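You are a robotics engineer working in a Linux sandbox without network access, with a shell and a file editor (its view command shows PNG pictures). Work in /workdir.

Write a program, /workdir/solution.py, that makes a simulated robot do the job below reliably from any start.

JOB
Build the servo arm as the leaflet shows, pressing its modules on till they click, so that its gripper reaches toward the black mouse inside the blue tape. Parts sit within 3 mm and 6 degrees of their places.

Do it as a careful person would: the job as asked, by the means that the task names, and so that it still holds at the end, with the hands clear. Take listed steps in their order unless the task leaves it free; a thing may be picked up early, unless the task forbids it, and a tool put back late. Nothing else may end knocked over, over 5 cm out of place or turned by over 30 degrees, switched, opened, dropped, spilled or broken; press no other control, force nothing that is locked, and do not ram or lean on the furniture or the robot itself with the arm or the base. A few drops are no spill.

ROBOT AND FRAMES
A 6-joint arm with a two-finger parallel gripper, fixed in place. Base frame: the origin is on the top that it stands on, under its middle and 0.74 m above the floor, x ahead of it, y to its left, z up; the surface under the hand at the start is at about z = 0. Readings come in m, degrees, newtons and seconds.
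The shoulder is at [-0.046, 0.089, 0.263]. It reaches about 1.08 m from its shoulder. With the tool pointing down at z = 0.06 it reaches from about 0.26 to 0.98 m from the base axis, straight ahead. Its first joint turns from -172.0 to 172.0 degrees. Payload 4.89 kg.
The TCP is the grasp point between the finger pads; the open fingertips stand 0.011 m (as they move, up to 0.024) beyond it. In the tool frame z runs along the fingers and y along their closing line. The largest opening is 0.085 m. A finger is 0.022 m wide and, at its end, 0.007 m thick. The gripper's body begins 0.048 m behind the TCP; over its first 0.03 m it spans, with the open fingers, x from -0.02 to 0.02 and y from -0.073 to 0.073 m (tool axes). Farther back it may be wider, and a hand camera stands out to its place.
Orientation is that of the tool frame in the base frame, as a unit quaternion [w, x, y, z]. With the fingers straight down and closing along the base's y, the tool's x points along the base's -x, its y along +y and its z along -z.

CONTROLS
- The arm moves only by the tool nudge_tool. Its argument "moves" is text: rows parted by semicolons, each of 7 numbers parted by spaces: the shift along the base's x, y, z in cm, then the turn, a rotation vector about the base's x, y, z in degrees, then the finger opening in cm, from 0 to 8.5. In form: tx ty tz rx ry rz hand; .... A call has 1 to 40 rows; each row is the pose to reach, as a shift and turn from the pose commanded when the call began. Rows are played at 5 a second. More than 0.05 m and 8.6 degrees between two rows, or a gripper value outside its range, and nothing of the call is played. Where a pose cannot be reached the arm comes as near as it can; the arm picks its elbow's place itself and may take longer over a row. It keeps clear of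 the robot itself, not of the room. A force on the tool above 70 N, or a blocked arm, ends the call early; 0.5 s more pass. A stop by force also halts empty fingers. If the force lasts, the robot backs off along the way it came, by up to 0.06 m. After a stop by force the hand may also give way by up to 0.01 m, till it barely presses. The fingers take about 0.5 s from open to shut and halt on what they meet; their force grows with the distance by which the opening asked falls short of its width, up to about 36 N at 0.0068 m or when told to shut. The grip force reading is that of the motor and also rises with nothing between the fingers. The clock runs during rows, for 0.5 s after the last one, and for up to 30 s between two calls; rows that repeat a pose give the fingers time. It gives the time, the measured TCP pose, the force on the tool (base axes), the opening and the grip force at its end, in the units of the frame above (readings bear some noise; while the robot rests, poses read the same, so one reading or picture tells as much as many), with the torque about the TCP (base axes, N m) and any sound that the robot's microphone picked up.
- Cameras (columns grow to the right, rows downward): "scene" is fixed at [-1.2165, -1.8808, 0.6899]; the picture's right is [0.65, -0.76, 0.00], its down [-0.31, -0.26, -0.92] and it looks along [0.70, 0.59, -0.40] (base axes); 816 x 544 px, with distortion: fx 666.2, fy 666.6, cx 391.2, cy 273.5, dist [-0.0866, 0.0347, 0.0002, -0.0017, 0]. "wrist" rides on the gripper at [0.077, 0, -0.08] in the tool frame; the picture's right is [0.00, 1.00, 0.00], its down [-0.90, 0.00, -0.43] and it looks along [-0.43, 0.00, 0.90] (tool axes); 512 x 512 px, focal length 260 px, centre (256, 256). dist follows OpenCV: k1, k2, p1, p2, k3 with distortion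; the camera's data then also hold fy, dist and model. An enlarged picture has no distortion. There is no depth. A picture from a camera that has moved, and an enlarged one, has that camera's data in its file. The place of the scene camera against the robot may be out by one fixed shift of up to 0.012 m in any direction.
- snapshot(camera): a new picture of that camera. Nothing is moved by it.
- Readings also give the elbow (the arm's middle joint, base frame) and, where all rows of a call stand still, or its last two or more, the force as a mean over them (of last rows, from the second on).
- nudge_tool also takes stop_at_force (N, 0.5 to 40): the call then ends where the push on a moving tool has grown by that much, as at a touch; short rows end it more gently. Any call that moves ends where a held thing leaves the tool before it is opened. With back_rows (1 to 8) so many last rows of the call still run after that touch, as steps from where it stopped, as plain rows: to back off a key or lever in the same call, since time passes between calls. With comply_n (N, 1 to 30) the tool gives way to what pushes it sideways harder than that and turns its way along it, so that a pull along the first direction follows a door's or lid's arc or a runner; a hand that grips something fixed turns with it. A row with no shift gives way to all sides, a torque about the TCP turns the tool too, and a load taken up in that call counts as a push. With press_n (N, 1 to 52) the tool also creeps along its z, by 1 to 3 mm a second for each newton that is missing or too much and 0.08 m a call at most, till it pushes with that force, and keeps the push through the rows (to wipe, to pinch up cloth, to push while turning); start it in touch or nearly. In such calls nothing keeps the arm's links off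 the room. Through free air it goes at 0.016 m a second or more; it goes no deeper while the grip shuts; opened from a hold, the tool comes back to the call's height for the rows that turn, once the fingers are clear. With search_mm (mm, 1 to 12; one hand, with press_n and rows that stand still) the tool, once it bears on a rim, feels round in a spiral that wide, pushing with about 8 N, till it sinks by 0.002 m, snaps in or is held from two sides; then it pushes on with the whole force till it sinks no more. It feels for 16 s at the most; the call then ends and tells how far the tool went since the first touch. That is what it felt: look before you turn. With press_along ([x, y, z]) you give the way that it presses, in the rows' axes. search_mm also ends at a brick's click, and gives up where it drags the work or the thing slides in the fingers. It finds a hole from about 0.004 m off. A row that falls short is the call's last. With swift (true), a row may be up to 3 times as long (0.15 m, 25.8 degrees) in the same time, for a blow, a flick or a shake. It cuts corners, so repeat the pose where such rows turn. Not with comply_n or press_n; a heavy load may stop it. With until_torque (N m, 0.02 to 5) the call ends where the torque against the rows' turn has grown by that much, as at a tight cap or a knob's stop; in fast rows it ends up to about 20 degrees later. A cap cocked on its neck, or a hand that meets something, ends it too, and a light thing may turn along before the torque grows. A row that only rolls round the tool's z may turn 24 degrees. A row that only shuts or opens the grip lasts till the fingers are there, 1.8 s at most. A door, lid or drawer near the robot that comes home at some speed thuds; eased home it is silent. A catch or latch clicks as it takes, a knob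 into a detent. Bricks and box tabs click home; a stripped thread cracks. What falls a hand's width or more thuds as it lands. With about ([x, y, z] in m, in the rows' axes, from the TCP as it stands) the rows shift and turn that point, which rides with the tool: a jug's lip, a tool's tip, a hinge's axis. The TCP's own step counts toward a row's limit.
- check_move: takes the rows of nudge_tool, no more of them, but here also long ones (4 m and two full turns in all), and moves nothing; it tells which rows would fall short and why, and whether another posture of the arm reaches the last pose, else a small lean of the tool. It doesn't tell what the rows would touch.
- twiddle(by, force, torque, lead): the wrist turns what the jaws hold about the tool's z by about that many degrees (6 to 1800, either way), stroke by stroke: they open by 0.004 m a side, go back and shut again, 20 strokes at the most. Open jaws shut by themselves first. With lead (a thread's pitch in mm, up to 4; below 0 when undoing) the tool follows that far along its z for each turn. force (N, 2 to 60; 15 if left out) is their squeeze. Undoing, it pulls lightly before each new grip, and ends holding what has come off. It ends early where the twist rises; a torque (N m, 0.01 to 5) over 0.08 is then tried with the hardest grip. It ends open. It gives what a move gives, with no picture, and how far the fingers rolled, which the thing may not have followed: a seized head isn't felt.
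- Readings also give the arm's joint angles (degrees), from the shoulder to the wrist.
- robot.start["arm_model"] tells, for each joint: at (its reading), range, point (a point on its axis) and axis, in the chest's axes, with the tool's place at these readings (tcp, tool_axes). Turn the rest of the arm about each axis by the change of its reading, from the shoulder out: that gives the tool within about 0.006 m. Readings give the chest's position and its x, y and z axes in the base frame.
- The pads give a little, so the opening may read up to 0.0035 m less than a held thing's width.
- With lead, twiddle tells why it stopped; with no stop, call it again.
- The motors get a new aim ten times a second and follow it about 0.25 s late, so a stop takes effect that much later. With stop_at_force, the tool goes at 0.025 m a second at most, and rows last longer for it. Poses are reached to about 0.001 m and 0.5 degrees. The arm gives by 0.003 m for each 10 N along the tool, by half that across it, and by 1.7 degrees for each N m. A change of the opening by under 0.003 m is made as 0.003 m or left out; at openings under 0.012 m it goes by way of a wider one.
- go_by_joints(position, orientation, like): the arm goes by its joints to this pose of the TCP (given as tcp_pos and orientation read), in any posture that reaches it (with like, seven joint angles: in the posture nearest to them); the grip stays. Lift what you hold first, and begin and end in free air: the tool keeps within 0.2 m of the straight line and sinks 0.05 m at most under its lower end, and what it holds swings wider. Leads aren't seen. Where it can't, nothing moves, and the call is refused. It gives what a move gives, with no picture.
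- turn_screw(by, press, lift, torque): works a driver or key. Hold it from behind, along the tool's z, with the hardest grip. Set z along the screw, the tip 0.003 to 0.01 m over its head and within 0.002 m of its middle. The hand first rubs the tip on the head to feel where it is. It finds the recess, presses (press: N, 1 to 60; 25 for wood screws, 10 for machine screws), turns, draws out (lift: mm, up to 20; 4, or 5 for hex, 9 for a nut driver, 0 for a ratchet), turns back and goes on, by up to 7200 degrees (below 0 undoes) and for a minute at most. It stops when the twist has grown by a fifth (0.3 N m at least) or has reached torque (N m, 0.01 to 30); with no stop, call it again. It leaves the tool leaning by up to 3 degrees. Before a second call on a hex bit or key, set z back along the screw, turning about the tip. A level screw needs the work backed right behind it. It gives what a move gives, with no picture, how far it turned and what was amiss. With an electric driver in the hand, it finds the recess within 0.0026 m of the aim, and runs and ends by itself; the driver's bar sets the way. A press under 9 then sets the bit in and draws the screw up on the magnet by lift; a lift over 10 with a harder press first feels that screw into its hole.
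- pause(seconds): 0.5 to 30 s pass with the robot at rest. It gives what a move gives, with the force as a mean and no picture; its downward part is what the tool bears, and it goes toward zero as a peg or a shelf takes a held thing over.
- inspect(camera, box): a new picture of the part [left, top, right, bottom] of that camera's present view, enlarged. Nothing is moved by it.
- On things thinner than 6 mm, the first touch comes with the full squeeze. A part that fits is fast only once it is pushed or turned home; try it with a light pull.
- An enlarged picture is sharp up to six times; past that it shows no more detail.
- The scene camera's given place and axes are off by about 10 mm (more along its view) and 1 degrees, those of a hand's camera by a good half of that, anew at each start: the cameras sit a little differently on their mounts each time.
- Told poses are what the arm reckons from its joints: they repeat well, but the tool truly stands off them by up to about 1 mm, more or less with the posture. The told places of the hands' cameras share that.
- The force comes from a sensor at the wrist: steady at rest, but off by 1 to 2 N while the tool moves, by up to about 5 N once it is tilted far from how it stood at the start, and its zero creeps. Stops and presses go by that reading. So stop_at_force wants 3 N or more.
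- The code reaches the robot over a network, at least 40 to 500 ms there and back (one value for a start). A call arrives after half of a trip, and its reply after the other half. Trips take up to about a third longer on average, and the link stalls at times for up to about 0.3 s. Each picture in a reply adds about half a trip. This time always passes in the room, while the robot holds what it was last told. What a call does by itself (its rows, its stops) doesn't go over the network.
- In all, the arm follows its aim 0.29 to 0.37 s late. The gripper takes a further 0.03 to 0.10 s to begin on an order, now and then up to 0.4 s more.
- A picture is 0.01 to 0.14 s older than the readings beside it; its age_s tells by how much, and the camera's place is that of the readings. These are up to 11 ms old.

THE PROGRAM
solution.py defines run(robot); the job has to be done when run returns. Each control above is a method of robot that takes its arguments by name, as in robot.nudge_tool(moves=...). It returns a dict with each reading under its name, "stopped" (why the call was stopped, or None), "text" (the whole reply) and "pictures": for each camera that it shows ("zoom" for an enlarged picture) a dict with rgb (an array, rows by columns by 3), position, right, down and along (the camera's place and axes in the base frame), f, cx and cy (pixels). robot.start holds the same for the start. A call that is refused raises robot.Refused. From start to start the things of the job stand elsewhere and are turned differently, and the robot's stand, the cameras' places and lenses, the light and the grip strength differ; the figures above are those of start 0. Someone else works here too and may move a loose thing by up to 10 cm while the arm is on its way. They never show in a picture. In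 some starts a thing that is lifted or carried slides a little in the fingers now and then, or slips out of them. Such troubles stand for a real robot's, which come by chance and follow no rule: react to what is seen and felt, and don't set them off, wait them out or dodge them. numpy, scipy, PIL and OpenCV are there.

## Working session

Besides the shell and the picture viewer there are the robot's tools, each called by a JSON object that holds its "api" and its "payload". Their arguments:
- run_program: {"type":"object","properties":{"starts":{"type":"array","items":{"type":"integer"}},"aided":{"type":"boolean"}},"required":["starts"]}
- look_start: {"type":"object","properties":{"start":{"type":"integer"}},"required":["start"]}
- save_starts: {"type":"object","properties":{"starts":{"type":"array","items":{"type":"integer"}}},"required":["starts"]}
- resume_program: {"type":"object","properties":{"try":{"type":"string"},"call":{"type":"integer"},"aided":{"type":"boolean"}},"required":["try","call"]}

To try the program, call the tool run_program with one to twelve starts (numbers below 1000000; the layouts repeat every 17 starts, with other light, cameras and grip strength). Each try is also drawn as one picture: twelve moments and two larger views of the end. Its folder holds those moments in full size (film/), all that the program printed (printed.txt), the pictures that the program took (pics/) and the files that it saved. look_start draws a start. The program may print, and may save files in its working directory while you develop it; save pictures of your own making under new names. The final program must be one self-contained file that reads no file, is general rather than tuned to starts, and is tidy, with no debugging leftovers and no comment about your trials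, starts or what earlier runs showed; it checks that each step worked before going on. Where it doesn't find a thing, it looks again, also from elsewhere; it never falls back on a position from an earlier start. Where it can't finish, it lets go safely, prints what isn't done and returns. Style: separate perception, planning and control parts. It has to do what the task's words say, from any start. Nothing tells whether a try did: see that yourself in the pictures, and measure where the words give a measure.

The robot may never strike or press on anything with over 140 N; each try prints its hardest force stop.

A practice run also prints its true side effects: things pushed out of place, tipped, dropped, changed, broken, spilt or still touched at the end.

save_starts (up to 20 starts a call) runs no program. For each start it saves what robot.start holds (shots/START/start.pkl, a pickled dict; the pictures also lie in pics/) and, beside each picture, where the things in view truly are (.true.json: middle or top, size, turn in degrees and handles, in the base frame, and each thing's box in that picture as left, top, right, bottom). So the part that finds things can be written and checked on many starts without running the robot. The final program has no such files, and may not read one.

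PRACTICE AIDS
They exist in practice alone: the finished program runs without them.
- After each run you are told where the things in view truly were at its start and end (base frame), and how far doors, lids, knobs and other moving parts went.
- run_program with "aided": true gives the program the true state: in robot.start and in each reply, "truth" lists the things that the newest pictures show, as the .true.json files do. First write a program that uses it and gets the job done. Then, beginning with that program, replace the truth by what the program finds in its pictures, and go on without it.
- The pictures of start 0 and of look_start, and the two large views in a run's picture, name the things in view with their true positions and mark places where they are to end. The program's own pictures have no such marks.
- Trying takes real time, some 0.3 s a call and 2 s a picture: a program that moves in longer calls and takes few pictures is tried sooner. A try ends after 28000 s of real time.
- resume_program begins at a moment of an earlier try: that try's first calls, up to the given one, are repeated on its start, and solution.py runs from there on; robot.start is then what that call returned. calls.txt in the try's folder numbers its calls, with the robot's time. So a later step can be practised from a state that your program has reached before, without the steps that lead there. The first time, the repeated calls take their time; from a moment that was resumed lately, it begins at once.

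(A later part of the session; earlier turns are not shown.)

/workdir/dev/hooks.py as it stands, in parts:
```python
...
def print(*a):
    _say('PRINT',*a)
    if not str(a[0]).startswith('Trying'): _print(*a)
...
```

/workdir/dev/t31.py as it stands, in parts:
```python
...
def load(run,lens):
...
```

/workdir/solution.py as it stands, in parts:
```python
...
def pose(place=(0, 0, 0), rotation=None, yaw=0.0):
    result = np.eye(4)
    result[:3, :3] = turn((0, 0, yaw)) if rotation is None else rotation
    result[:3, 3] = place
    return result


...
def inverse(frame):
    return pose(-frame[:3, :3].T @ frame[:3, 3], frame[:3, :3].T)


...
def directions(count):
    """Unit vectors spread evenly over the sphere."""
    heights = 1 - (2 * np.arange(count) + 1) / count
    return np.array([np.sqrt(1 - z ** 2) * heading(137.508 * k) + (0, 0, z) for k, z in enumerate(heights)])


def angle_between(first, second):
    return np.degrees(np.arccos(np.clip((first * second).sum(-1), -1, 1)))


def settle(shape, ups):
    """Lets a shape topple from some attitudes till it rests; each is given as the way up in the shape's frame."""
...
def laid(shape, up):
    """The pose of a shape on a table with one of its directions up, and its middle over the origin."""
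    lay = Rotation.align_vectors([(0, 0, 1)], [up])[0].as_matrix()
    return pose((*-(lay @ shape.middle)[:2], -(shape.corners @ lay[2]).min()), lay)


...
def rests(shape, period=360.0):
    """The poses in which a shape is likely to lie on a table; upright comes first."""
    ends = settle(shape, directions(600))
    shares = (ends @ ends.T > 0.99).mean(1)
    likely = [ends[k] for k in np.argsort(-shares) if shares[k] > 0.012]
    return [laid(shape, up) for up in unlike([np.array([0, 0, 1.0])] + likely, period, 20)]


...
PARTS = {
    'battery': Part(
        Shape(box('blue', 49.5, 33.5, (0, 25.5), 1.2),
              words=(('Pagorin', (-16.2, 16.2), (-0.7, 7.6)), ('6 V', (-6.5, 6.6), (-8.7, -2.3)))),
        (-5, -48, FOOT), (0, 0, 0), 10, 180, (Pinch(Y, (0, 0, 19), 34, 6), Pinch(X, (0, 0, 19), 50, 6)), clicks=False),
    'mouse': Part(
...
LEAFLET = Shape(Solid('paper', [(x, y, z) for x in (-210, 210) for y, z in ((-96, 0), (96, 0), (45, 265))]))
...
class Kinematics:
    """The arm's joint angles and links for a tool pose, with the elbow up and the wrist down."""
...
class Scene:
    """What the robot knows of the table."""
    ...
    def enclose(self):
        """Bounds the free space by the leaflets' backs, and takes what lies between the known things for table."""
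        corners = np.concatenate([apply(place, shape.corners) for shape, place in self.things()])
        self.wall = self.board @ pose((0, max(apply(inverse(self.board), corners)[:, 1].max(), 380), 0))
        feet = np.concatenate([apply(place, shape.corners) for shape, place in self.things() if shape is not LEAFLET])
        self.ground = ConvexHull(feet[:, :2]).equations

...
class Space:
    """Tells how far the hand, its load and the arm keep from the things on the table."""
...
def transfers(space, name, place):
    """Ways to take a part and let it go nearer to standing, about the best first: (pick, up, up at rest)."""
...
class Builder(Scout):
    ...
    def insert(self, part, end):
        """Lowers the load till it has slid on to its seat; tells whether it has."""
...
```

View /workdir/dev/o.png

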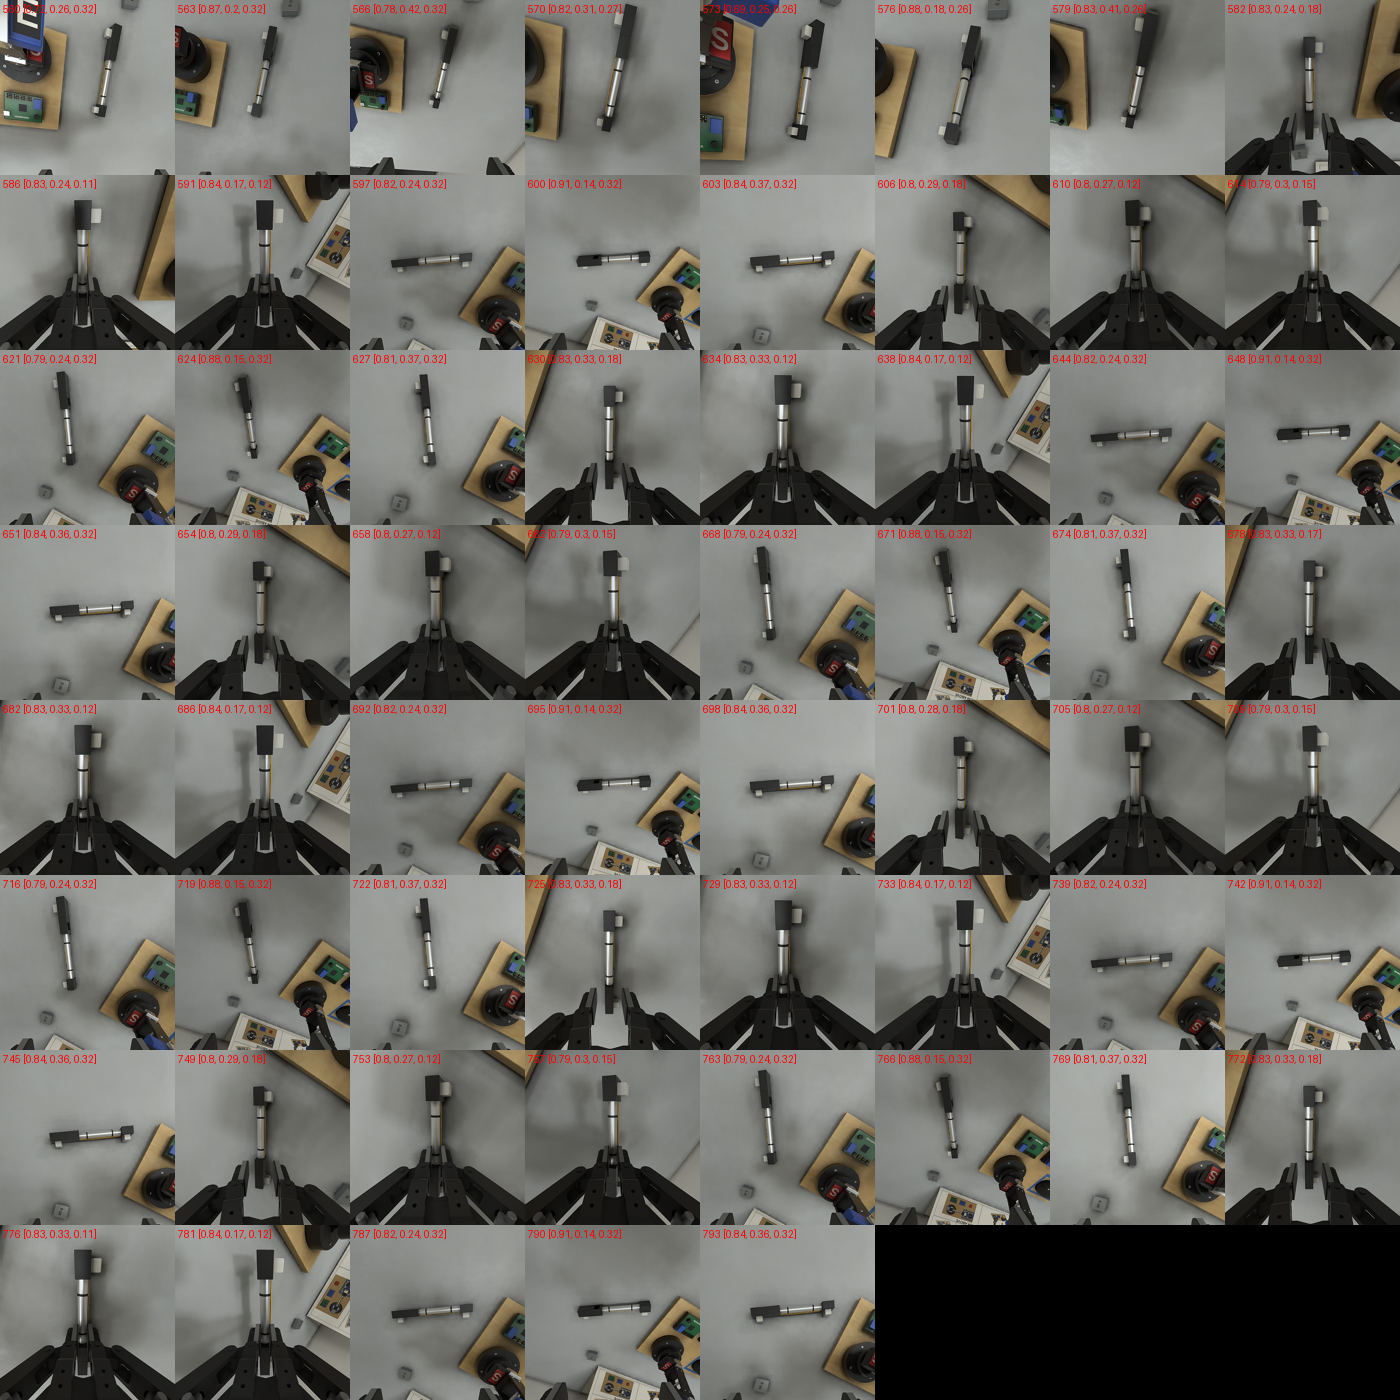

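```bash
cd /workdir; grep -n "def topples" -B2 -A45 src/10_geometry.py; grep -n "def laid" -A14 src/10_geometry.py;  grep -n "def toppled" -A12 src/10_geometry.py; grep -n "centroid" src/10_geometry.py src/20_kit.py; cat src/20_kit.py | sed -n 1,165p
```

```text
262-
263-@functools.cache
264:def topples(shape):
265-    """Attitudes in which a shape may be let go, and those in which it then surely comes to rest, as ways up."""
266-    ups = directions(1500)
267-    ends = settle(shape, ups)
268-    sure = ((ups @ ups.T < 0.99) | (ends @ ends.T > 0.9)).all(1) & (angle_between(ups, ends) < 62)
269-    flat = np.array(unlike(np.r_[[(0, 0, 1.0)], ends[sure]], 360, 5))
270-    return np.r_[flat, ups[sure]], np.r_[flat, flat[(ends[sure] @ flat.T).argmax(1)]]
271-
272-
273-def toppled(shape, place, up):
274-    """The pose of a shape that has tipped over its lowest corner till one of its directions is up."""
275-    corners = apply(place, shape.corners)
276-    pivot = pose(corners[corners[:, 2].argmin()])
277-    tip = Rotation.align_vectors([(0, 0, 1)], [place[:3, :3] @ up])[0].as_matrix()
278-    tipped = pivot @ pose(rotation=tip) @ inverse(pivot) @ place
279-    return shifted(tipped, (0, 0, pivot[2, 3] - foot(shape, tipped)[2]))
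280-
281-
282-def coincide(shape, first, second, within):
283-    """Whether a shape fills the same space in two poses."""
284-    return KDTree(apply(first, shape.corners)).query(apply(second, shape.corners))[0].max() < within
285-
286-
287-def foot(shape, place):
288-    """The point under a shape's middle, at the height of its lowest corner."""
289-    return np.r_[apply(place, shape.middle)[:2], apply(place, shape.corners)[:, 2].min()]
239:def laid(shape, up):
240-    """The pose of a shape on a table with one of its directions up, and its middle over the origin."""
241-    lay = Rotation.align_vectors([(0, 0, 1)], [up])[0].as_matrix()
242-    return pose((*-(lay @ shape.middle)[:2], -(shape.corners @ lay[2]).min()), lay)
243-
244-
245-def unlike(ups, period, apart):
246-    """Thins directions out, counting those as the same that a turn by the period brings together."""
247-    spins, kept = np.array([turn((0, 0, angle)) for angle in np.arange(0, 360, period)]), []
248-    for up in ups:
249-        if all(angle_between(spins @ up, other).min() > apart for other in kept):
250-            kept.append(up)
251-    return kept
252-
253-
273:def toppled(shape, place, up):
274-    """The pose of a shape that has tipped over its lowest corner till one of its directions is up."""
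275-    corners = apply(place, shape.corners)
276-    pivot = pose(corners[corners[:, 2].argmin()])
277-    tip = Rotation.align_vectors([(0, 0, 1)], [place[:3, :3] @ up])[0].as_matrix()
278-    tipped = pivot @ pose(rotation=tip) @ inverse(pivot) @ place
279-    return shifted(tipped, (0, 0, pivot[2, 3] - foot(shape, tipped)[2]))
280-
281-
282-def coincide(shape, first, second, within):
283-    """Whether a shape fills the same space in two poses."""
284-    return KDTree(apply(first, shape.corners)).query(apply(second, shape.corners))[0].max() < within
285-
src/10_geometry.py:178:    def centroid(self):
src/10_geometry.py:231:    arms, drift = shape.centroid - shape.corners, np.zeros_like(ups)


# ======================================================================================
# The kit, the things round it and the robot's hand
# ======================================================================================

@dataclass(frozen=True)
class Pinch:
    """A place where a part is held to be pressed home, in the part's own frame."""
    closing: tuple          # the line along which the fingers close
    point: tuple            # midway between the two faces that they meet
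    width: float
    depth: float            # how far the fingertips reach past the point


@dataclass(frozen=True)
class Part:
    """A loose part. Its frame lies in its underside, with the axes of the board when built in."""
    shape: Shape
    seat: tuple             # where its frame goes, in the board's frame
    mate: tuple             # the middle of its socket or plug, in its own frame; it is pressed over this
    travel: float           # how far it slides on from the first touch till it is home
    period: float           # the least turn after which it looks and fits the same
    pinches: tuple
    parent: str = ''        # the part that it goes on, if not the board
    clicks: bool = True
    round_piece: tuple = ()         # axis and diameter of a piece that can be held from all round
    keyed_unseen: bool = False      # its socket has corners that do not show from above


X, Y, Z = (1, 0, 0), (0, 1, 0), (0, 0, 1)
DECK = 13.7                 # the board's top over the table
FOOT = DECK + 2.3           # the floor of the tray and of the base servo's pocket
COLUMN = (75.0, 35.0)       # the axis of the arm on the board


def socket(x, y, wide):
    """The mouth of a square socket in a part's underside."""
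    return box('socket', (x - wide / 2, x + wide / 2), (y - wide / 2, y + wide / 2), (-0.04, 0))


def joint_servo(body, label):
    return Shape(box('black', 30, 32, (0, 12.5)), box(body, (-9, 29.8), 33.6, (12.5, 32.3), 0.6),
                 box(label, (12.3, 28.2), 26, (32.3, 32.4)), box('metal', 22, 41.5, (35, 38)),
                 box('metal', 16, (18.3, 20.7), (14, 35)), box('metal', 16, (-20.7, -18.3), (14, 35)),
                 peg(0, 0, 12, 18, 38, 10))


def gripper_jaw(side):
    bend = [(x, side * (y + t), z) for x in (-8, 8) for t in (0, 2.5) for y, z in ((14, 66), (25, 36))]
    return (box('metal', 16, sorted((14 * side, 16.5 * side)), (66, 96)), Solid('metal', bend),
            box('metal', 16, sorted((25 * side, 27.5 * side)), (16, 36)),
            box('tan', 17.5, sorted((23.5 * side, 28.5 * side)), (0, 16)))


def mouse_shape():
    stations = [(-46, 6, 8), (-44, 13, 11), (-39, 19.5, 16), (-31, 23.3, 21.5), (-21, 24.7, 26.5),
                (-6, 24.3, 30.7), (7, 25.3, 32), (19, 26, 31), (30, 23.8, 27.3), (38, 19, 21.5),
                (44, 11.5, 13), (46, 5, 8)]
    angles = np.radians([0, 25, 50, 72])
    rings = [[(x, side * half * np.cos(a), z) for side in (-1, 1) for a, z in
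              [(0, 0)] + [(a, high * (0.4 + 0.61 * np.sin(a))) for a in angles]]
             for x, half, high in stations]
    return Shape(Solid('gloss', np.concatenate(rings[:6])), Solid('gloss', np.concatenate(rings[5:])),
                 cylinder('wheel', (-28, 20.5), 7, 6, axis=1, sides=12))


PARTS = {
    'battery': Part(
        Shape(box('blue', 49.5, 33.5, (0, 25.5), 1.2),
              words=(('Pagorin', (-16.2, 16.2), (-0.7, 7.6)), ('6 V', (-6.5, 6.6), (-8.7, -2.3)))),
        (-5, -48, FOOT), (0, 0, 0), 10, 180, (Pinch(Y, (0, 0, 19), 34, 6), Pinch(X, (0, 0, 19), 50, 6)), clicks=False),
    'mouse': Part(
        mouse_shape(), (-85, 35, DECK), (0, 0, 0), 0, 360, (Pinch(Y, (4, 0, 12), 51, 8),), clicks=False),
    'stop button': Part(
        Shape(cylinder('yellow', (0, 0), 14.9, (0, 14.5)), cylinder('black', (0, 0), 8, (14.5, 19), sides=12),
              round_solid('red', (0, 0), [(13, 19), (13, 23.2), (9, 25.2), (3, 26.3)])),
        (-85, -48, DECK + 3), (0, 0, 0), 10, 15, (Pinch(X, (0, 0, 9), 30, 6),), round_piece=(Z, 30), keyed_unseen=True),
    'controller': Part(
        Shape(box('black', 60, 46, (0, 12)), box('green', 59.4, 45.4, (12, 13)),
              box('blue', (15, 27), (2, 19), (13, 23)), box('black', (-8, 4), 12, (13, 14.7)),
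              cylinder('black', (20, -12), 4, (13, 23), sides=12), box('metal', (-30, -21), (-16, -8), (13, 17)),
              *[box('black', (x - 3.7, x + 3.7), (13, 20.5), (13, 16.5)) for x in (-22, -12, -2, 8)]),
        (78, -48, DECK + 3), (-2, 0, 0), 10, 360, (Pinch(Y, (0, 0, 8), 46, 5.5), Pinch(X, (0, 0, 8), 60, 5.5))),
    'base servo': Part(
        Shape(box('black', 39.6, 19.6, (0, 36), 0.6), box('black', (-26.6, -19.8), 18, (24.5, 27)),
              box('black', (19.8, 26.6), 18, (24.5, 27)), cylinder('black', (10, 0), 7.5, (36, 38), sides=16),
              peg(10, 0, 8, 8, 38, 9.5), box('red', (-16, -2), 14.6, (36, 36.1)),
              box('red', 26, (-9.9, -9.8), (27.5, 35))),
        (COLUMN[0] - 10, COLUMN[1], FOOT), (-9, 0, 0), 21.5, 360,
        (Pinch(Y, (0, 0, 31), 20, 4.5), Pinch(X, (0, 0, 32), 40, 3))),
    'turntable': Part(
        Shape(cylinder('black', (0, 0), 28, (0, 13)), peg(0, 0, 12, 18, 13, 10)),
        (*COLUMN, FOOT + 38), (0, 0, 0), 9.5, 180,
        tuple(Pinch(tuple(heading(angle)), (0, 0, 7), 56, 5) for angle in range(0, 180, 15)),
        'base servo', round_piece=(Z, 56)),
    'shoulder servo': Part(
        joint_servo('black', 'red'), (*COLUMN, FOOT + 51), (0, 0, 0), 10, 360, (Pinch(Y, (0, 0, 31), 41.5, 5),),
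        'turntable'),
    'upper arm link': Part(
        Shape(box('black', 26, 32, (0, 13)), box('black', 24, (13, 16), (13, 60)),
              box('black', 24, (-16, -13), (13, 60)), box('black', 26, 32, (60, 68)), peg(0, 0, 12, 18, 68, 10),
              cylinder('metal', (0, 37), 2.5, 26, axis=1, sides=12)),
        (*COLUMN, FOOT + 89), (0, 0, 0), 10, 180, (Pinch(Y, (0, 0, 52), 32, 9), Pinch(X, (0, 0, 62), 26, 10)),
        'shoulder servo'),
    'elbow servo': Part(
        joint_servo('blue', 'black'), (*COLUMN, FOOT + 157), (0, 0, 0), 10, 360, (Pinch(Y, (0, 0, 31), 41.5, 5),),
        'upper arm link'),
    'forearm': Part(
        Shape(box('black', (-83, -59.2), 27.8, (0, 15)), peg(-71, 0, 12, 18, 15, 10),
              cylinder('metal', (0, 7.5), 6, (-59.2, 25.2), axis=0, sides=16),
              box('black', (25.2, 83), 27.8, (0, 15)), peg(69, 0, 12, 12, 15, 10)),
        (COLUMN[0] - 39, COLUMN[1], FOOT + 195), (39, 0, 0), 10, 360, (Pinch(Y, (39, 0, 8), 28, 5.5),),
        'elbow servo', round_piece=(X, 12)),
    'counterweight': Part(
        Shape(box('shaded steel', 28, 28, (0, 15.6)), box('steel', 28, 28, (15.6, 15.7)), socket(0, 0, 14.3),
              words=(('90', (-7.9, 0.8), (-2, 3.5)), ('g', (3.8, 7.9), (-3.7, 2.3)))),
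        (COLUMN[0] + 30, COLUMN[1], FOOT + 210), (0, 0, 0), 10, 90, (Pinch(Y, (0, 0, 9), 28, 6.5),), 'forearm'),
    'wrist servo': Part(
        Shape(box('black', (13, 37), 27.8, (43, 56)), box('black', (-11, 13), 27.8, (48, 56)),
              peg(3, 0, 8, 8, 56, 9.5), box('black', 19.8, 33.8, (4.5, 47), 0.6),
              box('metal', (-37, 9), 23.6, (0, 4)), peg(-25, 0, 12, 18, 4, 10)),
        (-60, COLUMN[1], FOOT + 167), (25, 0, 43), 10, 360, (Pinch(Y, (25, 0, 50), 28, 5),), 'forearm'),
    'gripper': Part(
        Shape(box('black', 22, 28, (85, 98)), box('blue', 12.3, 23, (98, 119), 0.6), *gripper_jaw(1), *gripper_jaw(-1)),
        (-85, COLUMN[1], FOOT + 86), (0, 0, 85), 10, 180, (Pinch(Y, (0, 0, 111), 23, 7.5),), 'wrist servo'),
    'camera': Part(
        Shape(box('white', (-6, 12), 24, (0, 25.7)), cylinder('black', (0, 17.3), 6.7, (-12, -6), axis=0, sides=16),
              socket(3, 0, 10.3)),
        (-60.8, COLUMN[1], FOOT + 223), (3, 0, 0), 9.5, 360, (Pinch(Y, (3, 0, 14), 24, 8),), 'wrist servo'),
}

BOARD = Shape(
    box('wood', 280, 170, (DECK - 12, DECK), 0.5), cylinder('black', COLUMN, 42, (DECK, DECK + 23.3)),
    *[box('tape', x, y, (DECK, DECK + 0.1)) for x, y in (((-138, -32), (-4, 4)), ((-138, -32), (66, 74)),
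                                                         ((-138, -130), (4, 66)), ((-40, -32), (4, 66)))],
    box('black', (-98.9, -71.1), (-61.9, -34.1), (DECK, DECK + 2.5)), peg(-85, -48, 12.2, 12.2, DECK + 2.5, 10.3),
    box('black', (64.1, 91.9), (-61.9, -34.1), (DECK, DECK + 2.5)), peg(78, -48, 12.2, 18.2, DECK + 2.5, 10.3),
    box('black', (-33.5, 23.5), (-68.5, -27.5), (DECK, DECK + 11.8)))

STAND = Shape(box('wood', 60, 40, (0, 8.5)), box('wood', 18, 24.5, (8.5, 87)),
              cylinder('wood', (0, 0), 5, (87, 93), sides=12))

LEAFLET = Shape(Solid('paper', [(x, y, z) for x in (-210, 210) for y, z in ((-96, 0), (96, 0), (45, 265))]))

DOWNWARD = np.diag([-1.0, 1.0, -1.0])
TOLD_MOUNT = pose((77, 0, -80), turn((0, -25.5, 0)) @ turn((0, 0, 90)))
FULL_OPENING = 85.0


def tip_reach(opening):
    """How far the fingertips stand beyond the TCP."""
    return float(np.interp(opening, [0, 12, 25, 40, 55, 70, 85.3], [24.0, 24.5, 24.0, 22.5, 19.9, 16.4, 10.9]))


def hand_boxes(opening):
    """The hand as boxes (low corner, high corner) in the tool's frame; the two pads come first."""
    half, tip = opening / 2, tip_reach(opening)
    finger = [(11, half, half + 7.5, tip - 38, tip), (8, half + 7.5, half + 14, tip - 45, tip - 5),
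              (20, half + 1, half + 32, tip - 60, tip - 38)]
    boxes = [((-x, min(s * y0, s * y1), z0), (x, max(s * y0, s * y1), z1))
             for x, y0, y1, z0, z1 in finger for s in (-1, 1)]
    links = max(68, half + 32)
    body, camera = ((-57, -40, -160), (40, 40, -70)), ((35, -22, -135), (108, 22, -68))
    return np.array(boxes + [((-20, -links, -95), (20, links, tip - 60)), body, camera], float)
```

{"api": "save_starts", "payload": {"starts": [8004]}}

```text
shots/8004: start.pkl, pics/000_scene.true.json, pics/000_wrist.true.json
```

```bash
cd /workdir; sed -n 100,262p src/10_geometry.py; cat dev/stress2.py; cat dev/res.py; cat dev/hooks.py
```

```text
        _, first, face = np.unique(np.round(hull.equations, 5) + 0.0, axis=0,
                                   return_index=True, return_inverse=True)
        self.material = material
        self.points = points[hull.vertices]
        self.planes = hull.equations[first]
        self.low, self.high = points.min(0), points.max(0)
        ends, sides = [], []
        for index, (corners, neighbours) in enumerate(zip(hull.simplices, hull.neighbors)):
            for k, other in enumerate(neighbours):
                if other > index and face[other] != face[index]:
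                    ends.append(points[np.delete(corners, k)])
                    sides.append((face[index], face[other]))
        self.edges, self.sides = np.array(ends), np.array(sides)

    def depth(self, origin, rays):
        """How far each ray goes till it meets the solid; infinite where it misses."""
        slope = rays @ self.planes[:, :3].T
        slope[np.abs(slope) < 1e-9] = 1e-9
        reach = -(self.planes[:, :3] @ origin + self.planes[:, 3]) / slope
        enter = np.where(slope < 0, reach, -np.inf).max(1)
        leave = np.where(slope > 0, reach, np.inf).min(1)
        return np.where((enter < leave) & (enter > 0), enter, np.inf)

    def gap(self, points):
        """Distance of points from the solid, never too large; below zero inside it."""
        outside = np.maximum(self.low - points, points - self.high)
        to_box = np.linalg.norm(np.maximum(outside, 0), axis=1) + np.minimum(outside.max(1), 0)
        return np.maximum(to_box, (points @ self.planes[:, :3].T + self.planes[:, 3]).max(1))


def span(extent):
    """A pair of bounds; a single number is a width about zero."""
    return (-extent / 2, extent / 2) if np.isscalar(extent) else extent


def box(material, x, y, z, bevel=0.0):
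    """A block, with all its edges cut back by the bevel."""
    bounds = np.array([span(x), span(y), span(z)], float)
    points = []
    for axis in range(3 if bevel else 1):
        cut = bounds + np.where(np.arange(3) == axis, 0, bevel)[:, None] * [1, -1]
        points += itertools.product(*cut)
    return Solid(material, points)


def peg(x, y, wide, long, foot, height=9.0):
    """A white peg with a chamfered top."""
    rings = ((0, foot), (0, foot + height - 1.2), (1.2, foot + height))
    return Solid('white', [(x + i * (wide / 2 - cut), y + j * (long / 2 - cut), z)
                           for cut, z in rings for i in (-1, 1) for j in (-1, 1)])


def round_solid(material, centre, profile, axis=2, sides=32):
    """A turned piece; the profile lists (radius, place along the axis)."""
    angles = np.arange(sides) * 2 * np.pi / sides
    order = {0: [2, 0, 1], 1: [0, 2, 1], 2: [0, 1, 2]}[axis]
    points = [(centre[0] + radius * np.cos(a), centre[1] + radius * np.sin(a), along)
              for radius, along in profile for a in angles]
    return Solid(material, np.array(points)[:, order])


def cylinder(material, centre, radius, along, axis=2, sides=32):
    return round_solid(material, centre, [(radius, end) for end in span(along)], axis, sides)


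class Shape:
    """A rigid thing made of solids. The words on its top are (text, span in x, span in y)."""

    def __init__(self, *solids, words=()):
        self.solids, self.words = solids, words
        self.points = np.concatenate([solid.points for solid in solids])
        self.low, self.high = self.points.min(0), self.points.max(0)
        self.middle = (self.low + self.high) / 2
        self.radius = np.linalg.norm(self.points - self.middle, axis=1).max()
        self.corners = self.points[ConvexHull(self.points).vertices]
        self.bounds = np.array([(solid.low, solid.high) for solid in solids])

    def centroid(self):
        volumes = [ConvexHull(solid.points).volume for solid in self.solids]
        return np.average([solid.points.mean(0) for solid in self.solids], axis=0, weights=volumes)

    def back_to_front(self, eye):
        """The solids' numbers, in an order in which none hides a later one from an eye."""
        low, high = self.bounds[:, None, 0], self.bounds[:, None, 1]
        apart = high <= self.bounds[:, 0] + 0.05
        hides = (apart & (eye < high)).any(2) | (apart.transpose(1, 0, 2) & (eye > low)).any(2)
        hides = hides & ~hides.T
        left, order = list(range(len(self.solids))), []
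        while left:
            order.append(left.pop(int(hides[np.ix_(left, left)].sum(1).argmin())))
        return order

    def cast(self, origin, rays):
        """Depth and number of the first solid on each ray; the number is -1 on a miss."""
        depths = np.array([solid.depth(origin, rays) for solid in self.solids])
        nearest = depths.min(0)
        return nearest, np.where(np.isfinite(nearest), depths.argmin(0), -1)

    def gap(self, points):
        return np.min([solid.gap(points) for solid in self.solids], axis=0)


@functools.cache
def surface(shape):
    """Points spread over a shape's surface."""
    spacing = float(np.clip(shape.radius / 16, 3.5, 14))
    clouds = []
    for solid in shape.solids:
        for first, second in solid.edges:
            clouds.append(np.linspace(first, second, 2 + int(np.linalg.norm(second - first) / spacing)))
        lines = [np.linspace(a, b, 2 + int((b - a) / spacing)) for a, b in zip(solid.low, solid.high)]
        grid = np.stack(np.meshgrid(*lines), -1).reshape(-1, 3)
        gaps = solid.gap(grid)
        clouds.append(grid[(gaps < 0.01) & (gaps > -0.9 * spacing)])
    cloud = np.concatenate(clouds)
    return cloud[np.unique(np.round(cloud / (spacing / 2)), axis=0, return_index=True)[1]]


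def directions(count):
    """Unit vectors spread evenly over the sphere."""
    heights = 1 - (2 * np.arange(count) + 1) / count
    return np.array([np.sqrt(1 - z ** 2) * heading(137.508 * k) + (0, 0, z) for k, z in enumerate(heights)])


def angle_between(first, second):
    return np.degrees(np.arccos(np.clip((first * second).sum(-1), -1, 1)))


def settle(shape, ups):
    """Lets a shape topple from some attitudes till it rests; each is given as the way up in the shape's frame."""
    arms, drift = shape.centroid - shape.corners, np.zeros_like(ups)
    for step in np.r_[np.full(220, 0.03), np.geomspace(0.03, 0.001, 80)]:
        arm = arms[(ups @ arms.T).argmax(1)]
        drift = 0.85 * drift + unit(arm - ups * (arm * ups).sum(1, keepdims=True))
        ups = unit(ups - step * unit(drift))
    return ups


def laid(shape, up):
    """The pose of a shape on a table with one of its directions up, and its middle over the origin."""
    lay = Rotation.align_vectors([(0, 0, 1)], [up])[0].as_matrix()
    return pose((*-(lay @ shape.middle)[:2], -(shape.corners @ lay[2]).min()), lay)


def unlike(ups, period, apart):
    """Thins directions out, counting those as the same that a turn by the period brings together."""
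    spins, kept = np.array([turn((0, 0, angle)) for angle in np.arange(0, 360, period)]), []
    for up in ups:
        if all(angle_between(spins @ up, other).min() > apart for other in kept):
            kept.append(up)
    return kept


@functools.cache
def rests(shape, period=360.0):
    """The poses in which a shape is likely to lie on a table; upright comes first."""
    ends = settle(shape, directions(600))
    shares = (ends @ ends.T > 0.99).mean(1)
    likely = [ends[k] for k in np.argsort(-shares) if shares[k] > 0.012]
    return [laid(shape, up) for up in unlike([np.array([0, 0, 1.0])] + likely, period, 20)]


exec(open('/workdir/dev/dry.py').read().split("if __name__")[0])
S=pickle.load(open('/workdir/dev/scenes.pkl','rb'))
def make(seed):
    own_pool=seed>=1000
    rng=np.random.default_rng(seed)
    r,st,state,cl=S[rng.integers(len(S))]; sc=scene_of(state,cl); k=Kinematics(st)
    pool=np.concatenate([[apply(inverse(s[2]['board']),apply(P,PARTS[n].shape.middle)) for n,P in s[2]['loose'].items()] for s in S if abs(yaw_of(s[2]['board'])-yaw_of(sc.board))<10])
    sc.loose={}
    for n in sorted(PARTS,key=lambda n:-PARTS[n].shape.radius):
        if own_pool: pool=np.array([apply(inverse(s[2]['board']),apply(s[2]['loose'][n],PARTS[n].shape.middle)) for s in S if n in s[2]['loose']])
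        tree=KDTree(sc.cloud()[:,:2]); sh=PARTS[n].shape
        for _ in range(3000):
            c=apply(sc.board,pool[rng.integers(len(pool))]+np.r_[rng.normal(0,45 if own_pool else 25,2),0]); 
            P=pose((c[0],c[1],sc.table),yaw=rng.uniform(0,360))@pose((-sh.middle[0],-sh.middle[1],0))
            rr=np.linalg.norm((c-k.shoulder)[:2]); own=apply(P,surface(sh))
            if 200<rr<1055 and tree.query(own[:,:2])[0].min()>22 and apply(inverse(sc.board),c)[1]>-260 and not any(s_.gap(apply(inverse(Q),own)).min()<0 for s_,Q in sc.things()): break
        sc.loose[n]=P
    sc.loose={n:sc.loose[n] for n in PARTS}; sc.enclose()
    return k,sc,r
if __name__=='__main__':
  for seed in range(int(sys.argv[1]),int(sys.argv[2])):
    k,sc,r=make(seed); t=time.time()
    print(seed,r[-8:],dry(k,sc),round(time.time()-t),flush=True)
import pickle,sys,numpy as np
L=pickle.load(open(f'/workdir/runs/{sys.argv[1]}/log.pkl','rb')); c=int(sys.argv[2])
sc=[l for l in L if l['tag']=='scene'][0]; l=[l for l in L if l['call']==c][-1]
R=dict(state=l['state'],clutter=sc['clutter'].astype(np.float16),call=c,start=sc['start'],dropped=list(l['state']['built'])+[l.get('name')],picture=dict(rgb=np.zeros((512,512,0),np.uint8),f=260.2,cx=256,cy=256))
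print('RESUME=',repr(pickle.dumps(R)))


import pickle as _pickle, sys as _sys, traceback as _tb, time as _time, random as _random
np.set_printoptions(suppress=True,precision=2,linewidth=200)
_NAMES={'arm battery':'battery','black mouse':'mouse','servo controller':'controller','red stop button':'stop button','blue elbow servo':'elbow servo','forearm tube':'forearm','small gripper':'gripper','white camera':'camera'}
_LOG=[]; _TR={}; _S={'calls':0,'b':None,'t':0,'stop':None}; _TXT=[]; _DROPPED=set()
def _state(b):
    s=b.scene
    return dict(table=s.table,board=s.board,wall=s.wall,ground=s.ground,loose=dict(s.loose),built=dict(s.built),fix=[('L' if a is LEAFLET else 'S',p) for a,p in s.fixtures],mount=b.arm.lens.mount,colour=b.arm.lens.table,barred=list(s.barred),unsure=set(b.unsure),
                load=None if b.load is None else (b.load.name,b.load.width,b.load.hold),in_hand=None if getattr(b,'in_hand',None) is None else (b.in_hand.place.copy(),b.in_hand.support))
def _say(*a): _TXT.append(' '.join([f"[{_S['calls']} {_S['t']:.0f}s]"]+[str(x) for x in a]))
_print=print
def print(*a):
    _say('PRINT',*a)
    if not str(a[0]).startswith('Trying'): _print(*a)
_view=Arm.view
def _v(self,*a,**k):
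    v=_view(self,*a,**k); f=_sys._getframe(1)
    _LOG.append(dict(tag=f.f_code.co_name,up=f.f_back.f_code.co_name,name=f.f_locals.get('name') or getattr(f.f_locals.get('load'),'name',None) or f.f_back.f_locals.get('name'),jpg=cv2.imencode('.jpg',v.rgb,[1,97,cv2.IMWRITE_JPEG_SAMPLING_FACTOR,cv2.IMWRITE_JPEG_SAMPLING_FACTOR_444])[1],f=v.focal,c=v.centre+0.5,tool=v.tool,w=v.opening,call=_S['calls'],state=_state(_S['b']),truth=dict(_TR),fresh=_S.get('fresh')))
    return v
Arm.view=_v
def _wrapf(name,fmt):
    f=globals()[name]
    def g(*a,**k):
        t=_time.process_time(); r=f(*a,**k); m=fmt(a,r)
        if m: _say('  ',name,m,'(%.1fs)'%(_time.process_time()-t))
        return r
    globals()[name]=g
def _pn(part): return [n for n,p in PARTS.items() if p is part or p.shape is part][0]
def _d(a,b): return f'{(b-a)[:3,3]} {turn_of(b[:3,:3]@a[:3,:3].T)}'
def _tilt(p): return np.degrees(np.arccos(np.clip(p[2,2],-1,1)))
def _at(n,p): return f'{apply(p,PARTS[n].shape.middle).round(0)} tilt {_tilt(p):.0f} up {p[2,:3]}'
def _true(n): return f"TRUE {(np.array(_TR[n]['centre'])*1000).round(0)} tilt {_TR[n].get('tilt')}"+('' if n in _S.get('fresh',[]) else ' (stale)') if n in _TR else ''
_wrapf('examine',lambda a,r:f'{_pn(a[0])} {r[0]:.2f} {_d(a[1],r[1])}')
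_wrapf('far_apart',lambda a,r:f'{_pn(a[0])} '+'; '.join(f'{m:.2f} {_at(_pn(a[0]),p)}' for m,p in r)+' '+_true(_pn(a[0])))
_wrapf('study',lambda a,r:f'{_pn(a[0])} {r[0]:.2f} {_at(_pn(a[0]),r[1])} {len(a[2])} views '+_true(_pn(a[0])))
_wrapf('slide_in_hand',lambda a,r:'None' if r is None else '' if np.allclose(r,np.eye(4)) else f'{apply(r,apply(a[1].place,a[0].middle))-apply(a[1].place,a[0].middle)} {turn_of(r)}')
_wrapf('refit_board',lambda a,r:f'{r.support} {_d(a[1],r.place)}')
_wrapf('fit_mate',lambda a,r:f'{r.support} {_d(a[1],r.place)}')
_wrapf('fit_spin',lambda a,r:f'{_pn(a[0])} {r:.1f}' if abs(r)>0.9 or r==0 else '')
_wrapf('plan_drag',lambda a,r:f'{a[1]} '+('None' if r is None else f'w {r[0].load.width:.0f} lean {180-_tilt(r[0].tool):.0f} {r[1]}'))
_wrapf('blocker',lambda a,r:f'{a[2]} {r}')
_wrapf('calibrate',lambda a,r:f'{r.support} {r.place[:3,3]} {turn_of(r.place)} mount {a[0].mount[:3,3]}')
_wrapf('recognise',lambda a,r:f'{len(a[1])} spots, missing {[n for n in a[0] if n not in r]} low {[(n,round(float(m),2)) for n,(m,p) in r.items() if m<0.75]}')
_rec=recognise
def recognise(*a):
    r=_rec(*a)
    for n,(m,x,y,yaw) in globals().get('CORRUPT',{}).items():
        R=pose(yaw=yaw); r[n]=m,shifted(R,np.r_[np.subtract((x,y),apply(R,PARTS[n].shape.middle)[:2]),r[n][1][2,3]])
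    return r
_wrapf('plan_remedy',lambda a,r:f'{a[2]} '+('None' if r is None else f'w {r[0].load.width:.0f} lean {180-_tilt(r[0].tool):.0f}/{180-_tilt(r[1][0]@inverse(r[0].load.hold)):.0f} tip {angle_between(r[1][0][2,:3],r[1][1][2,:3]):.0f} room {r[0].room:.1f} from {_at(a[2],a[1].loose[a[2]])} to {_at(a[2],r[1][1])}'))
def _wrapm(cls,name):
    f=getattr(cls,name)
    def g(self,*a,**k):
        _say(name,*[x for x in a if isinstance(x,str)])
        if name=='advance': _LOG.append(dict(tag='advance',name=a[0],state=_state(self),call=_S['calls'],truth=dict(_TR)))
        return f(self,*a,**k)
    setattr(cls,name,g)
for _n in ('advance','search','recover','set_aside','push_home','put_down','withdraw','review'): _wrapm(Builder,_n)
_sv=Builder.survey
def _survey(self):
    _sv(self); _LOG.append(dict(tag='scene',state=_state(self),clutter=self.scene.clutter,truth=dict(_TR),call=_S['calls'],start={k:v for k,v in self.arm.robot.start.items() if k!='pictures'})); _say('surveyed',len(self.scene.clutter))
    if globals().get('SURVEY_ONLY'): raise SystemExit
Builder.survey=_survey
_init=Builder.__init__
def _i(self,robot): _S['b']=self; _init(self,robot)
Builder.__init__=_i
_play=Arm.play
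def _p(self,tools,opening=None,**k):
    b=_S['b']; f=_sys._getframe(1)
    if globals().get('DROP') and b.load and b.load.name not in _DROPPED and f.f_code.co_name=='follow' and f.f_back.f_code.co_name=='go':
        _DROPPED.add(b.load.name)
        if _RND.random()<DROP:
            i=_RND.randrange(1,len(tools)); tools=tools[:i+2]
            self.opening=0; rows=self.rows(tools).split('; '); w=min(8.5,b.load.width/10+1.5)
            rows=[r if j<i-1 else r.rsplit(' ',1)[0]+f' {w:.2f}' for j,r in enumerate(rows+[rows[-1]]*2)][-40:]
            self.note(self.robot.nudge_tool(moves='; '.join(rows))); self.aim=self.tool; self.opening=w*10
            _say('DROP',b.load.name,'at',self.tool[:3,3]); raise Trouble('test drop')
    try: r=_play(self,tools,opening,**k)
    except Trouble: _say('SLIP',b.load and b.load.name,self.tool[:3,3]); raise
    if opening==0 and f.f_code.co_name=='fingers' and 'load' in f.f_back.f_locals and abs(self.width-f.f_back.f_locals['load'].width)>1.5: _say('      width',round(self.width,1),round(f.f_back.f_locals['load'].width,1))
    while f and 'end' not in f.f_locals: f=f.f_back
    extra=[l for l in r['text'].split('\n') if not any(l.startswith(x) for x in ('mean f','time_s','tcp_pos','orient','ft_','width','grip_f','joint','elbow','chest'))]
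    if not k and not r['stopped'] and difference(tools[-1],self.tool)[0]>3 and len(tools)<40: _say('      SHORT',_d(tools[-1],self.tool),'F',self.force)
    if extra or 'press_n' in k or (k and f): _say('     ',k,'h %.1f'%(self.tool[2,3]-f.f_locals['end'][2,3]) if f else '',(self.tool-f.f_locals['end'])[:2,3] if f else self.tool[:3,3],'F',self.force,'Tz',self.torque[2],'w %.1f'%self.width,[e.split(';')[0].replace('the force on the tool changed by as much as was asked','touch')[:150] for e in extra])
    return r
Arm.play=_p
_run=run
def run(robot):
    global _RND; _RND=_random.Random(str(robot.start['tcp_pos'])+str(sum(p['rgb'].sum() for k,p in robot.start.get('pictures',{}).items() if k=='wrist')))
    def wrap_(name):
        f=getattr(robot,name)
        def g(**k):
            r=f(**k); _S['calls']+=1; _S['t']=r.get('time_s',_S['t'])
            if name in ('snapshot','inspect'):
                _S['fresh']=[]
                for o in r.get('truth',[]) or []:
                    n=_NAMES.get(o['name'],o['name']); b=_S['b']; _S['fresh'].append(n)
                    if n in _TR and (n in PARTS or 'board' in n or 'stand' in n) and _S.get('last')!=n and np.linalg.norm(np.subtract(o['centre'],_TR[n]['centre']))>0.0025 and not (b.load and b.load.name==n): _say('   TRUTH moved',n,_TR[n]['centre'],'->',o['centre'],o['yaw'],o.get('tilt'))
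                    _TR[n]=o
                if _S['b'].load: _S['last']=_S['b'].load.name
            return r
        setattr(robot,name,g)
    for n in ('nudge_tool','snapshot','inspect','check_move','pause'): wrap_(n)
    try:
        if globals().get('RESUME'):
            R=_pickle.loads(RESUME); robot.start.setdefault('pictures',{}); robot.start['pictures']['wrist']=robot.snapshot(camera='wrist')['pictures']['wrist'] if 0 else R['picture']
            b=Builder(robot); st=R['state']; b.arm.lens.mount=st['mount']; b.arm.lens.table=st['colour']; _S['calls']=R['call']; _DROPPED.update(R['dropped']); b.kinematics=Kinematics(R['start'])
            b.scene=Scene(st['table'],st['board'],st['wall'],st['ground'],dict(st['loose']),dict(st['built']),[(LEAFLET if k=='L' else STAND,p) for k,p in st['fix']],R['clutter']); b.unsure=set(st['unsure']); b.arm.opening=b.arm.width
            _LOG.append(dict(tag='scene',state=_state(b),clutter=b.scene.clutter,truth={},call=R['call'],start=R['start']))
            b.build(); b.withdraw(); print('left',[n for n in PARTS if n not in b.scene.built])
        else: _run(robot)
    except SystemExit: pass
    except Exception: print(_tb.format_exc())
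    finally:
        _say('end cpu',round(_time.process_time())); _pickle.dump(_LOG,open('log.pkl','wb')); open('log.txt','w').write('\n'.join(_TXT)+'\n')
        _print('drops',sum('DROP' in t for t in _TXT),'slips',sum('SLIP' in t for t in _TXT),'other retries',sum('Trying' in t and 'test drop' not in t and 'slipped' not in t for t in _TXT))
```

```bash
cd /workdir; sed -n 530,565p runs/060_start8004/calls.txt | tr '\n' ';'; echo; python - <<'E'
import pickle, numpy as np
np.set_printoptions(precision=2,suppress=True,linewidth=200)
from solution import *
s=pickle.load(open('shots/8004/start.pkl','rb'))
K=Kinematics(s)
sh=PARTS['forearm'].shape
print(sh.centroid, sh.middle)
for r in rests(sh): print(r[2,:3])
sc=Scene(table=0.0,board=pose((605,270,0)))
for n in list(PARTS)[:9]: sc.built[n]=pose(PARTS[n].seat)
sc.loose['counterweight']=pose((851,446,0),yaw=-79)
sc.loose['wrist servo']=pose((479,113,0),yaw=-20)
sc.loose['gripper']=pose((308,455,0),yaw=30)
sc.loose['elbow x']=None; del sc.loose['elbow x']
sc.loose['forearm']=pose((858,280,0),yaw=33)@laid(sh,np.array([0,1.,0]))
sc.fixtures=[(LEAFLET,pose((605,579,0)))]
sc.enclose()
sp=Space(K,sc,'forearm')
for pick,up,end in itertools.islice(transfers(sp,'forearm',sc.loose['forearm']),24):
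    h=pick.load.hold
    print('w %.1f'%pick.load.width,'room %.1f'%pick.room,'closing',h[1,:3],'along',h[2,:3],'tcp',inverse(h)[:3,3],'up',up,'end',end,'tip %.0f'%angle_between(up,end),'seen',h[:3,:3]@up)
E
```

```text
530 1142.0 s inspect;531 1144.2 s nudge_tool;532 1146.6 s nudge_tool;533 1148.5 s nudge_tool;534 1148.7 s inspect;535 1150.6 s nudge_tool;536 1151.0 s check_move;537 1154.6 s nudge_tool;538 1154.9 s inspect;539 1159.2 s nudge_tool;540 1160.9 s nudge_tool;541 1162.8 s nudge_tool;542 1163.1 s check_move;543 1167.6 s nudge_tool;544 1167.8 s inspect;545 1168.2 s check_move;546 1170.7 s nudge_tool;547 1171.0 s inspect;548 1171.4 s check_move;549 1174.3 s nudge_tool;550 1174.5 s inspect;551 1188.3 s check_move;552 1192.8 s nudge_tool;553 1193.1 s inspect;554 1195.2 s nudge_tool;555 1197.7 s nudge_tool;556 1199.5 s nudge_tool;557 1199.8 s inspect;558 1201.6 s nudge_tool;559 1202.1 s check_move;560 1206.5 s nudge_tool;561 1206.8 s inspect;562 1211.1 s nudge_tool;563 1212.7 s nudge_tool;564 1214.6 s nudge_tool;565 1215.0 s check_move;
[ 8.26 -0.    8.54] [ 0.   0.  12.5]
[0. 0. 1.]
[-0.  1. -0.]
[ 0. -1.  0.]
[ 0. -0. -1.]
[ 0.   -0.87 -0.49]
[-0.    0.87 -0.49]
w 11.9 room 9.0 closing [-0.   -0.26  0.97] along [ 0.   -0.97 -0.26] tcp [ 8.26 21.6  13.29] up [0.04 0.79 0.62] end [0. 0. 1.] tip 52 seen [ 0.04  0.39 -0.92]
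w 11.9 room 9.0 closing [-0.    0.26 -0.97] along [ 0.   -0.97 -0.26] tcp [ 8.26 21.6  13.29] up [0.04 0.79 0.62] end [0. 0. 1.] tip 52 seen [-0.04 -0.39 -0.92]
w 11.9 room 9.0 closing [-0.   -0.26  0.97] along [-0.13 -0.96 -0.26] tcp [11.03 20.58 13.02] up [0.04 0.79 0.62] end [0. 0. 1.] tip 52 seen [-0.08  0.39 -0.92]
w 11.9 room 9.0 closing [-0.    0.26 -0.97] along [-0.13 -0.96 -0.26] tcp [11.03 20.58 13.02] up [0.04 0.79 0.62] end [0. 0. 1.] tip 52 seen [ 0.08 -0.39 -0.92]
w 11.9 room 9.0 closing [-0.   -0.26  0.97] along [ 0.13 -0.96 -0.26] tcp [ 5.66 19.29 12.67] up [-0.13  0.76  0.64] end [0. 0. 1.] tip 51 seen [-0.01  0.42 -0.91]
w 11.9 room 9.0 closing [-0.    0.26 -0.97] along [ 0.13 -0.96 -0.26] tcp [ 5.66 19.29 12.67] up [-0.13  0.76  0.64] end [0. 0. 1.] tip 51 seen [ 0.01 -0.42 -0.91]
w 11.9 room 9.0 closing [ 0.   -0.5   0.87] along [ 0.13 -0.86 -0.5 ] tcp [ 0.23 20.1  19.11] up [-0.08  0.7   0.71] end [0. 0. 1.] tip 45 seen [ 0.04  0.26 -0.96]
w 11.9 room 9.0 closing [-0.    0.5  -0.87] along [ 0.13 -0.86 -0.5 ] tcp [ 0.23 20.1  19.11] up [-0.08  0.7   0.71] end [0. 0. 1.] tip 45 seen [-0.04 -0.26 -0.96]
w 12.0 room 9.0 closing [-0.  0.  1.] along [-0. -1.  0.] tcp [ 8.26 20.9   7.5 ] up [0.04 0.79 0.62] end [0. 0. 1.] tip 52 seen [ 0.04  0.62 -0.79]
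w 12.0 room 9.0 closing [-0.  0. -1.] along [-0. -1.  0.] tcp [ 8.26 20.9   7.5 ] up [0.04 0.79 0.62] end [0. 0. 1.] tip 52 seen [-0.04 -0.62 -0.79]
w 23.8 room 7.3 closing [-1. -0.  0.] along [ 0.   -0.71 -0.71] tcp [-71.1   21.71  30.25] up [0. 0. 1.] end [0. 0. 1.] tip 0 seen [ 0.71  0.   -0.71]
w 11.9 room 9.0 closing [-0.   -0.26  0.97] along [ 0.   -0.97 -0.26] tcp [-1.74 21.6  13.29] up [0.04 0.79 0.62] end [0. 0. 1.] tip 52 seen [ 0.04  0.39 -0.92]
w 11.9 room 9.0 closing [-0.    0.26 -0.97] along [ 0.   -0.97 -0.26] tcp [-1.74 21.6  13.29] up [0.04 0.79 0.62] end [0. 0. 1.] tip 52 seen [-0.04 -0.39 -0.92]
w 11.9 room 9.0 closing [-0.   -0.26  0.97] along [ 0.26 -0.93 -0.25] tcp [ 2.9  19.57 12.74] up [-0.24  0.76  0.61] end [0. 0. 1.] tip 53 seen [ 0.    0.39 -0.92]
w 11.9 room 9.0 closing [-0.    0.26 -0.97] along [ 0.26 -0.93 -0.25] tcp [ 2.9  19.57 12.74] up [-0.24  0.76  0.61] end [0. 0. 1.] tip 53 seen [-0.   -0.39 -0.92]
w 12.0 room 9.0 closing [-0.  0.  1.] along [ 0.13 -0.99  0.  ] tcp [ 5.82 18.53  7.5 ] up [-0.13  0.76  0.64] end [0. 0. 1.] tip 51 seen [-0.03  0.64 -0.77]
w 12.0 room 9.0 closing [-0. -0. -1.] along [ 0.13 -0.99  0.  ] tcp [ 5.82 18.53  7.5 ] up [-0.13  0.76  0.64] end [0. 0. 1.] tip 51 seen [ 0.03 -0.64 -0.77]
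w 12.0 room 9.0 closing [-0.  0.  1.] along [-0.13 -0.99 -0.  ] tcp [10.41 16.4   7.5 ] up [0.14 0.75 0.65] end [0. 0. 1.] tip 50 seen [ 0.04  0.65 -0.76]
w 12.0 room 9.0 closing [-0.  0. -1.] along [-0.13 -0.99 -0.  ] tcp [10.41 16.4   7.5 ] up [0.14 0.75 0.65] end [0. 0. 1.] tip 50 seen [-0.04 -0.65 -0.76]
w 11.9 room 9.0 closing [-0.   -0.26  0.97] along [ 0.13 -0.96 -0.26] tcp [-4.71 21.39 13.23] up [-0.13  0.76  0.64] end [0. 0. 1.] tip 51 seen [-0.01  0.42 -0.91]
w 11.9 room 9.0 closing [-0.    0.26 -0.97] along [ 0.13 -0.96 -0.26] tcp [-4.71 21.39 13.23] up [-0.13  0.76  0.64] end [0. 0. 1.] tip 51 seen [ 0.01 -0.42 -0.91]
w 11.9 room 9.0 closing [-0.   -0.26  0.97] along [-0.13 -0.96 -0.26] tcp [ 1.11 21.84 13.35] up [0.04 0.79 0.62] end [0. 0. 1.] tip 52 seen [-0.08  0.39 -0.92]
w 11.9 room 9.0 closing [-0.    0.26 -0.97] along [-0.13 -0.96 -0.26] tcp [ 1.11 21.84 13.35] up [0.04 0.79 0.62] end [0. 0. 1.] tip 52 seen [ 0.08 -0.39 -0.92]
w 12.0 room 8.7 closing [-0.  0.  1.] along [ 0.26 -0.97 -0.  ] tcp [ 3.2  18.88  7.5 ] up [-0.24  0.76  0.61] end [0. 0. 1.] tip 53 seen [-0.03  0.61 -0.79]
```

```bash
cd /workdir; cat > dev/rel.py <<'E'
import pickle, numpy as np, sys
sys.path.insert(0,'/workdir')
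np.set_printoptions(precision=2,suppress=True,linewidth=200)
from solution import *
s=pickle.load(open('/workdir/shots/8004/start.pkl','rb'))
K=Kinematics(s)
def margin(sh,up,end):
    ups=directions(3000); ends=ENDS.setdefault(id(sh),settle(sh,ups))
    return angle_between(ups[ends@end<0.9],up).min()
ENDS={}
for name,part in PARTS.items():
    sh=part.shape
    for r in rests(sh,max(part.period,90))[1:]:
        sc=Scene(table=0.0,board=pose((605,370,0)))
        sc.loose[name]=pose((650,0,0),yaw=33)@r
        sc.fixtures=[(LEAFLET,pose((605,679,0)))]
        sc.enclose()
        o=next(transfers(Space(K,sc,name),name,sc.loose[name]),None)
        if o is None: print(name,r[2,:3],'NONE'); continue
        pick,up,end=o; h=pick.load.hold
        print(f'{name:15s}',r[2,:3],'w %.0f'%pick.load.width,'lean %.0f/%.0f'%(angle_between(pick.tool[:3,2],-np.array(Z)),angle_between(h[:3,:3]@up,-np.array(Z))),'end',end,'tip %.0f'%angle_between(up,end),'margin %.0f'%margin(sh,up,end))
E
time python dev/rel.py > dev/rel_before.txt; grep -v "tip 0 " dev/rel_before.txt; wc -l dev/rel_before.txt
```

```text
mouse           [ 0.1  0.  -1. ] w 52 lean 60/54 end [0. 0. 1.] tip 60 margin 16
stop button     [-0.63  0.77 -0.  ] w 30 lean 30/38 end [0. 0. 1.] tip 22 margin 31
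controller      [ 0. -1. -0.] w 60 lean 38/35 end [0. 0. 1.] tip 18 margin 55
controller      [-1. -0. -0.] w 46 lean 30/48 end [0. 0. 1.] tip 12 margin 64
controller      [ 1. -0. -0.] w 46 lean 38/35 end [0. 0. 1.] tip 17 margin 60
forearm         [-0.  1. -0.] w 12 lean 15/23 end [0. 0. 1.] tip 52 margin 7
forearm         [ 0. -1.  0.] w 12 lean 15/25 end [0. 0. 1.] tip 50 margin 9
forearm         [ 0. -0. -1.] w 12 lean 60/61 end [0. 0. 1.] tip 59 margin 25
wrist servo     [ 0.89  0.   -0.45] w 34 lean 60/43 end [0. 0. 1.] tip 15 margin 7
55 dev/rel_before.txt
real	2m25.732s
user	1m30.598s
sys	0m0.411s
```

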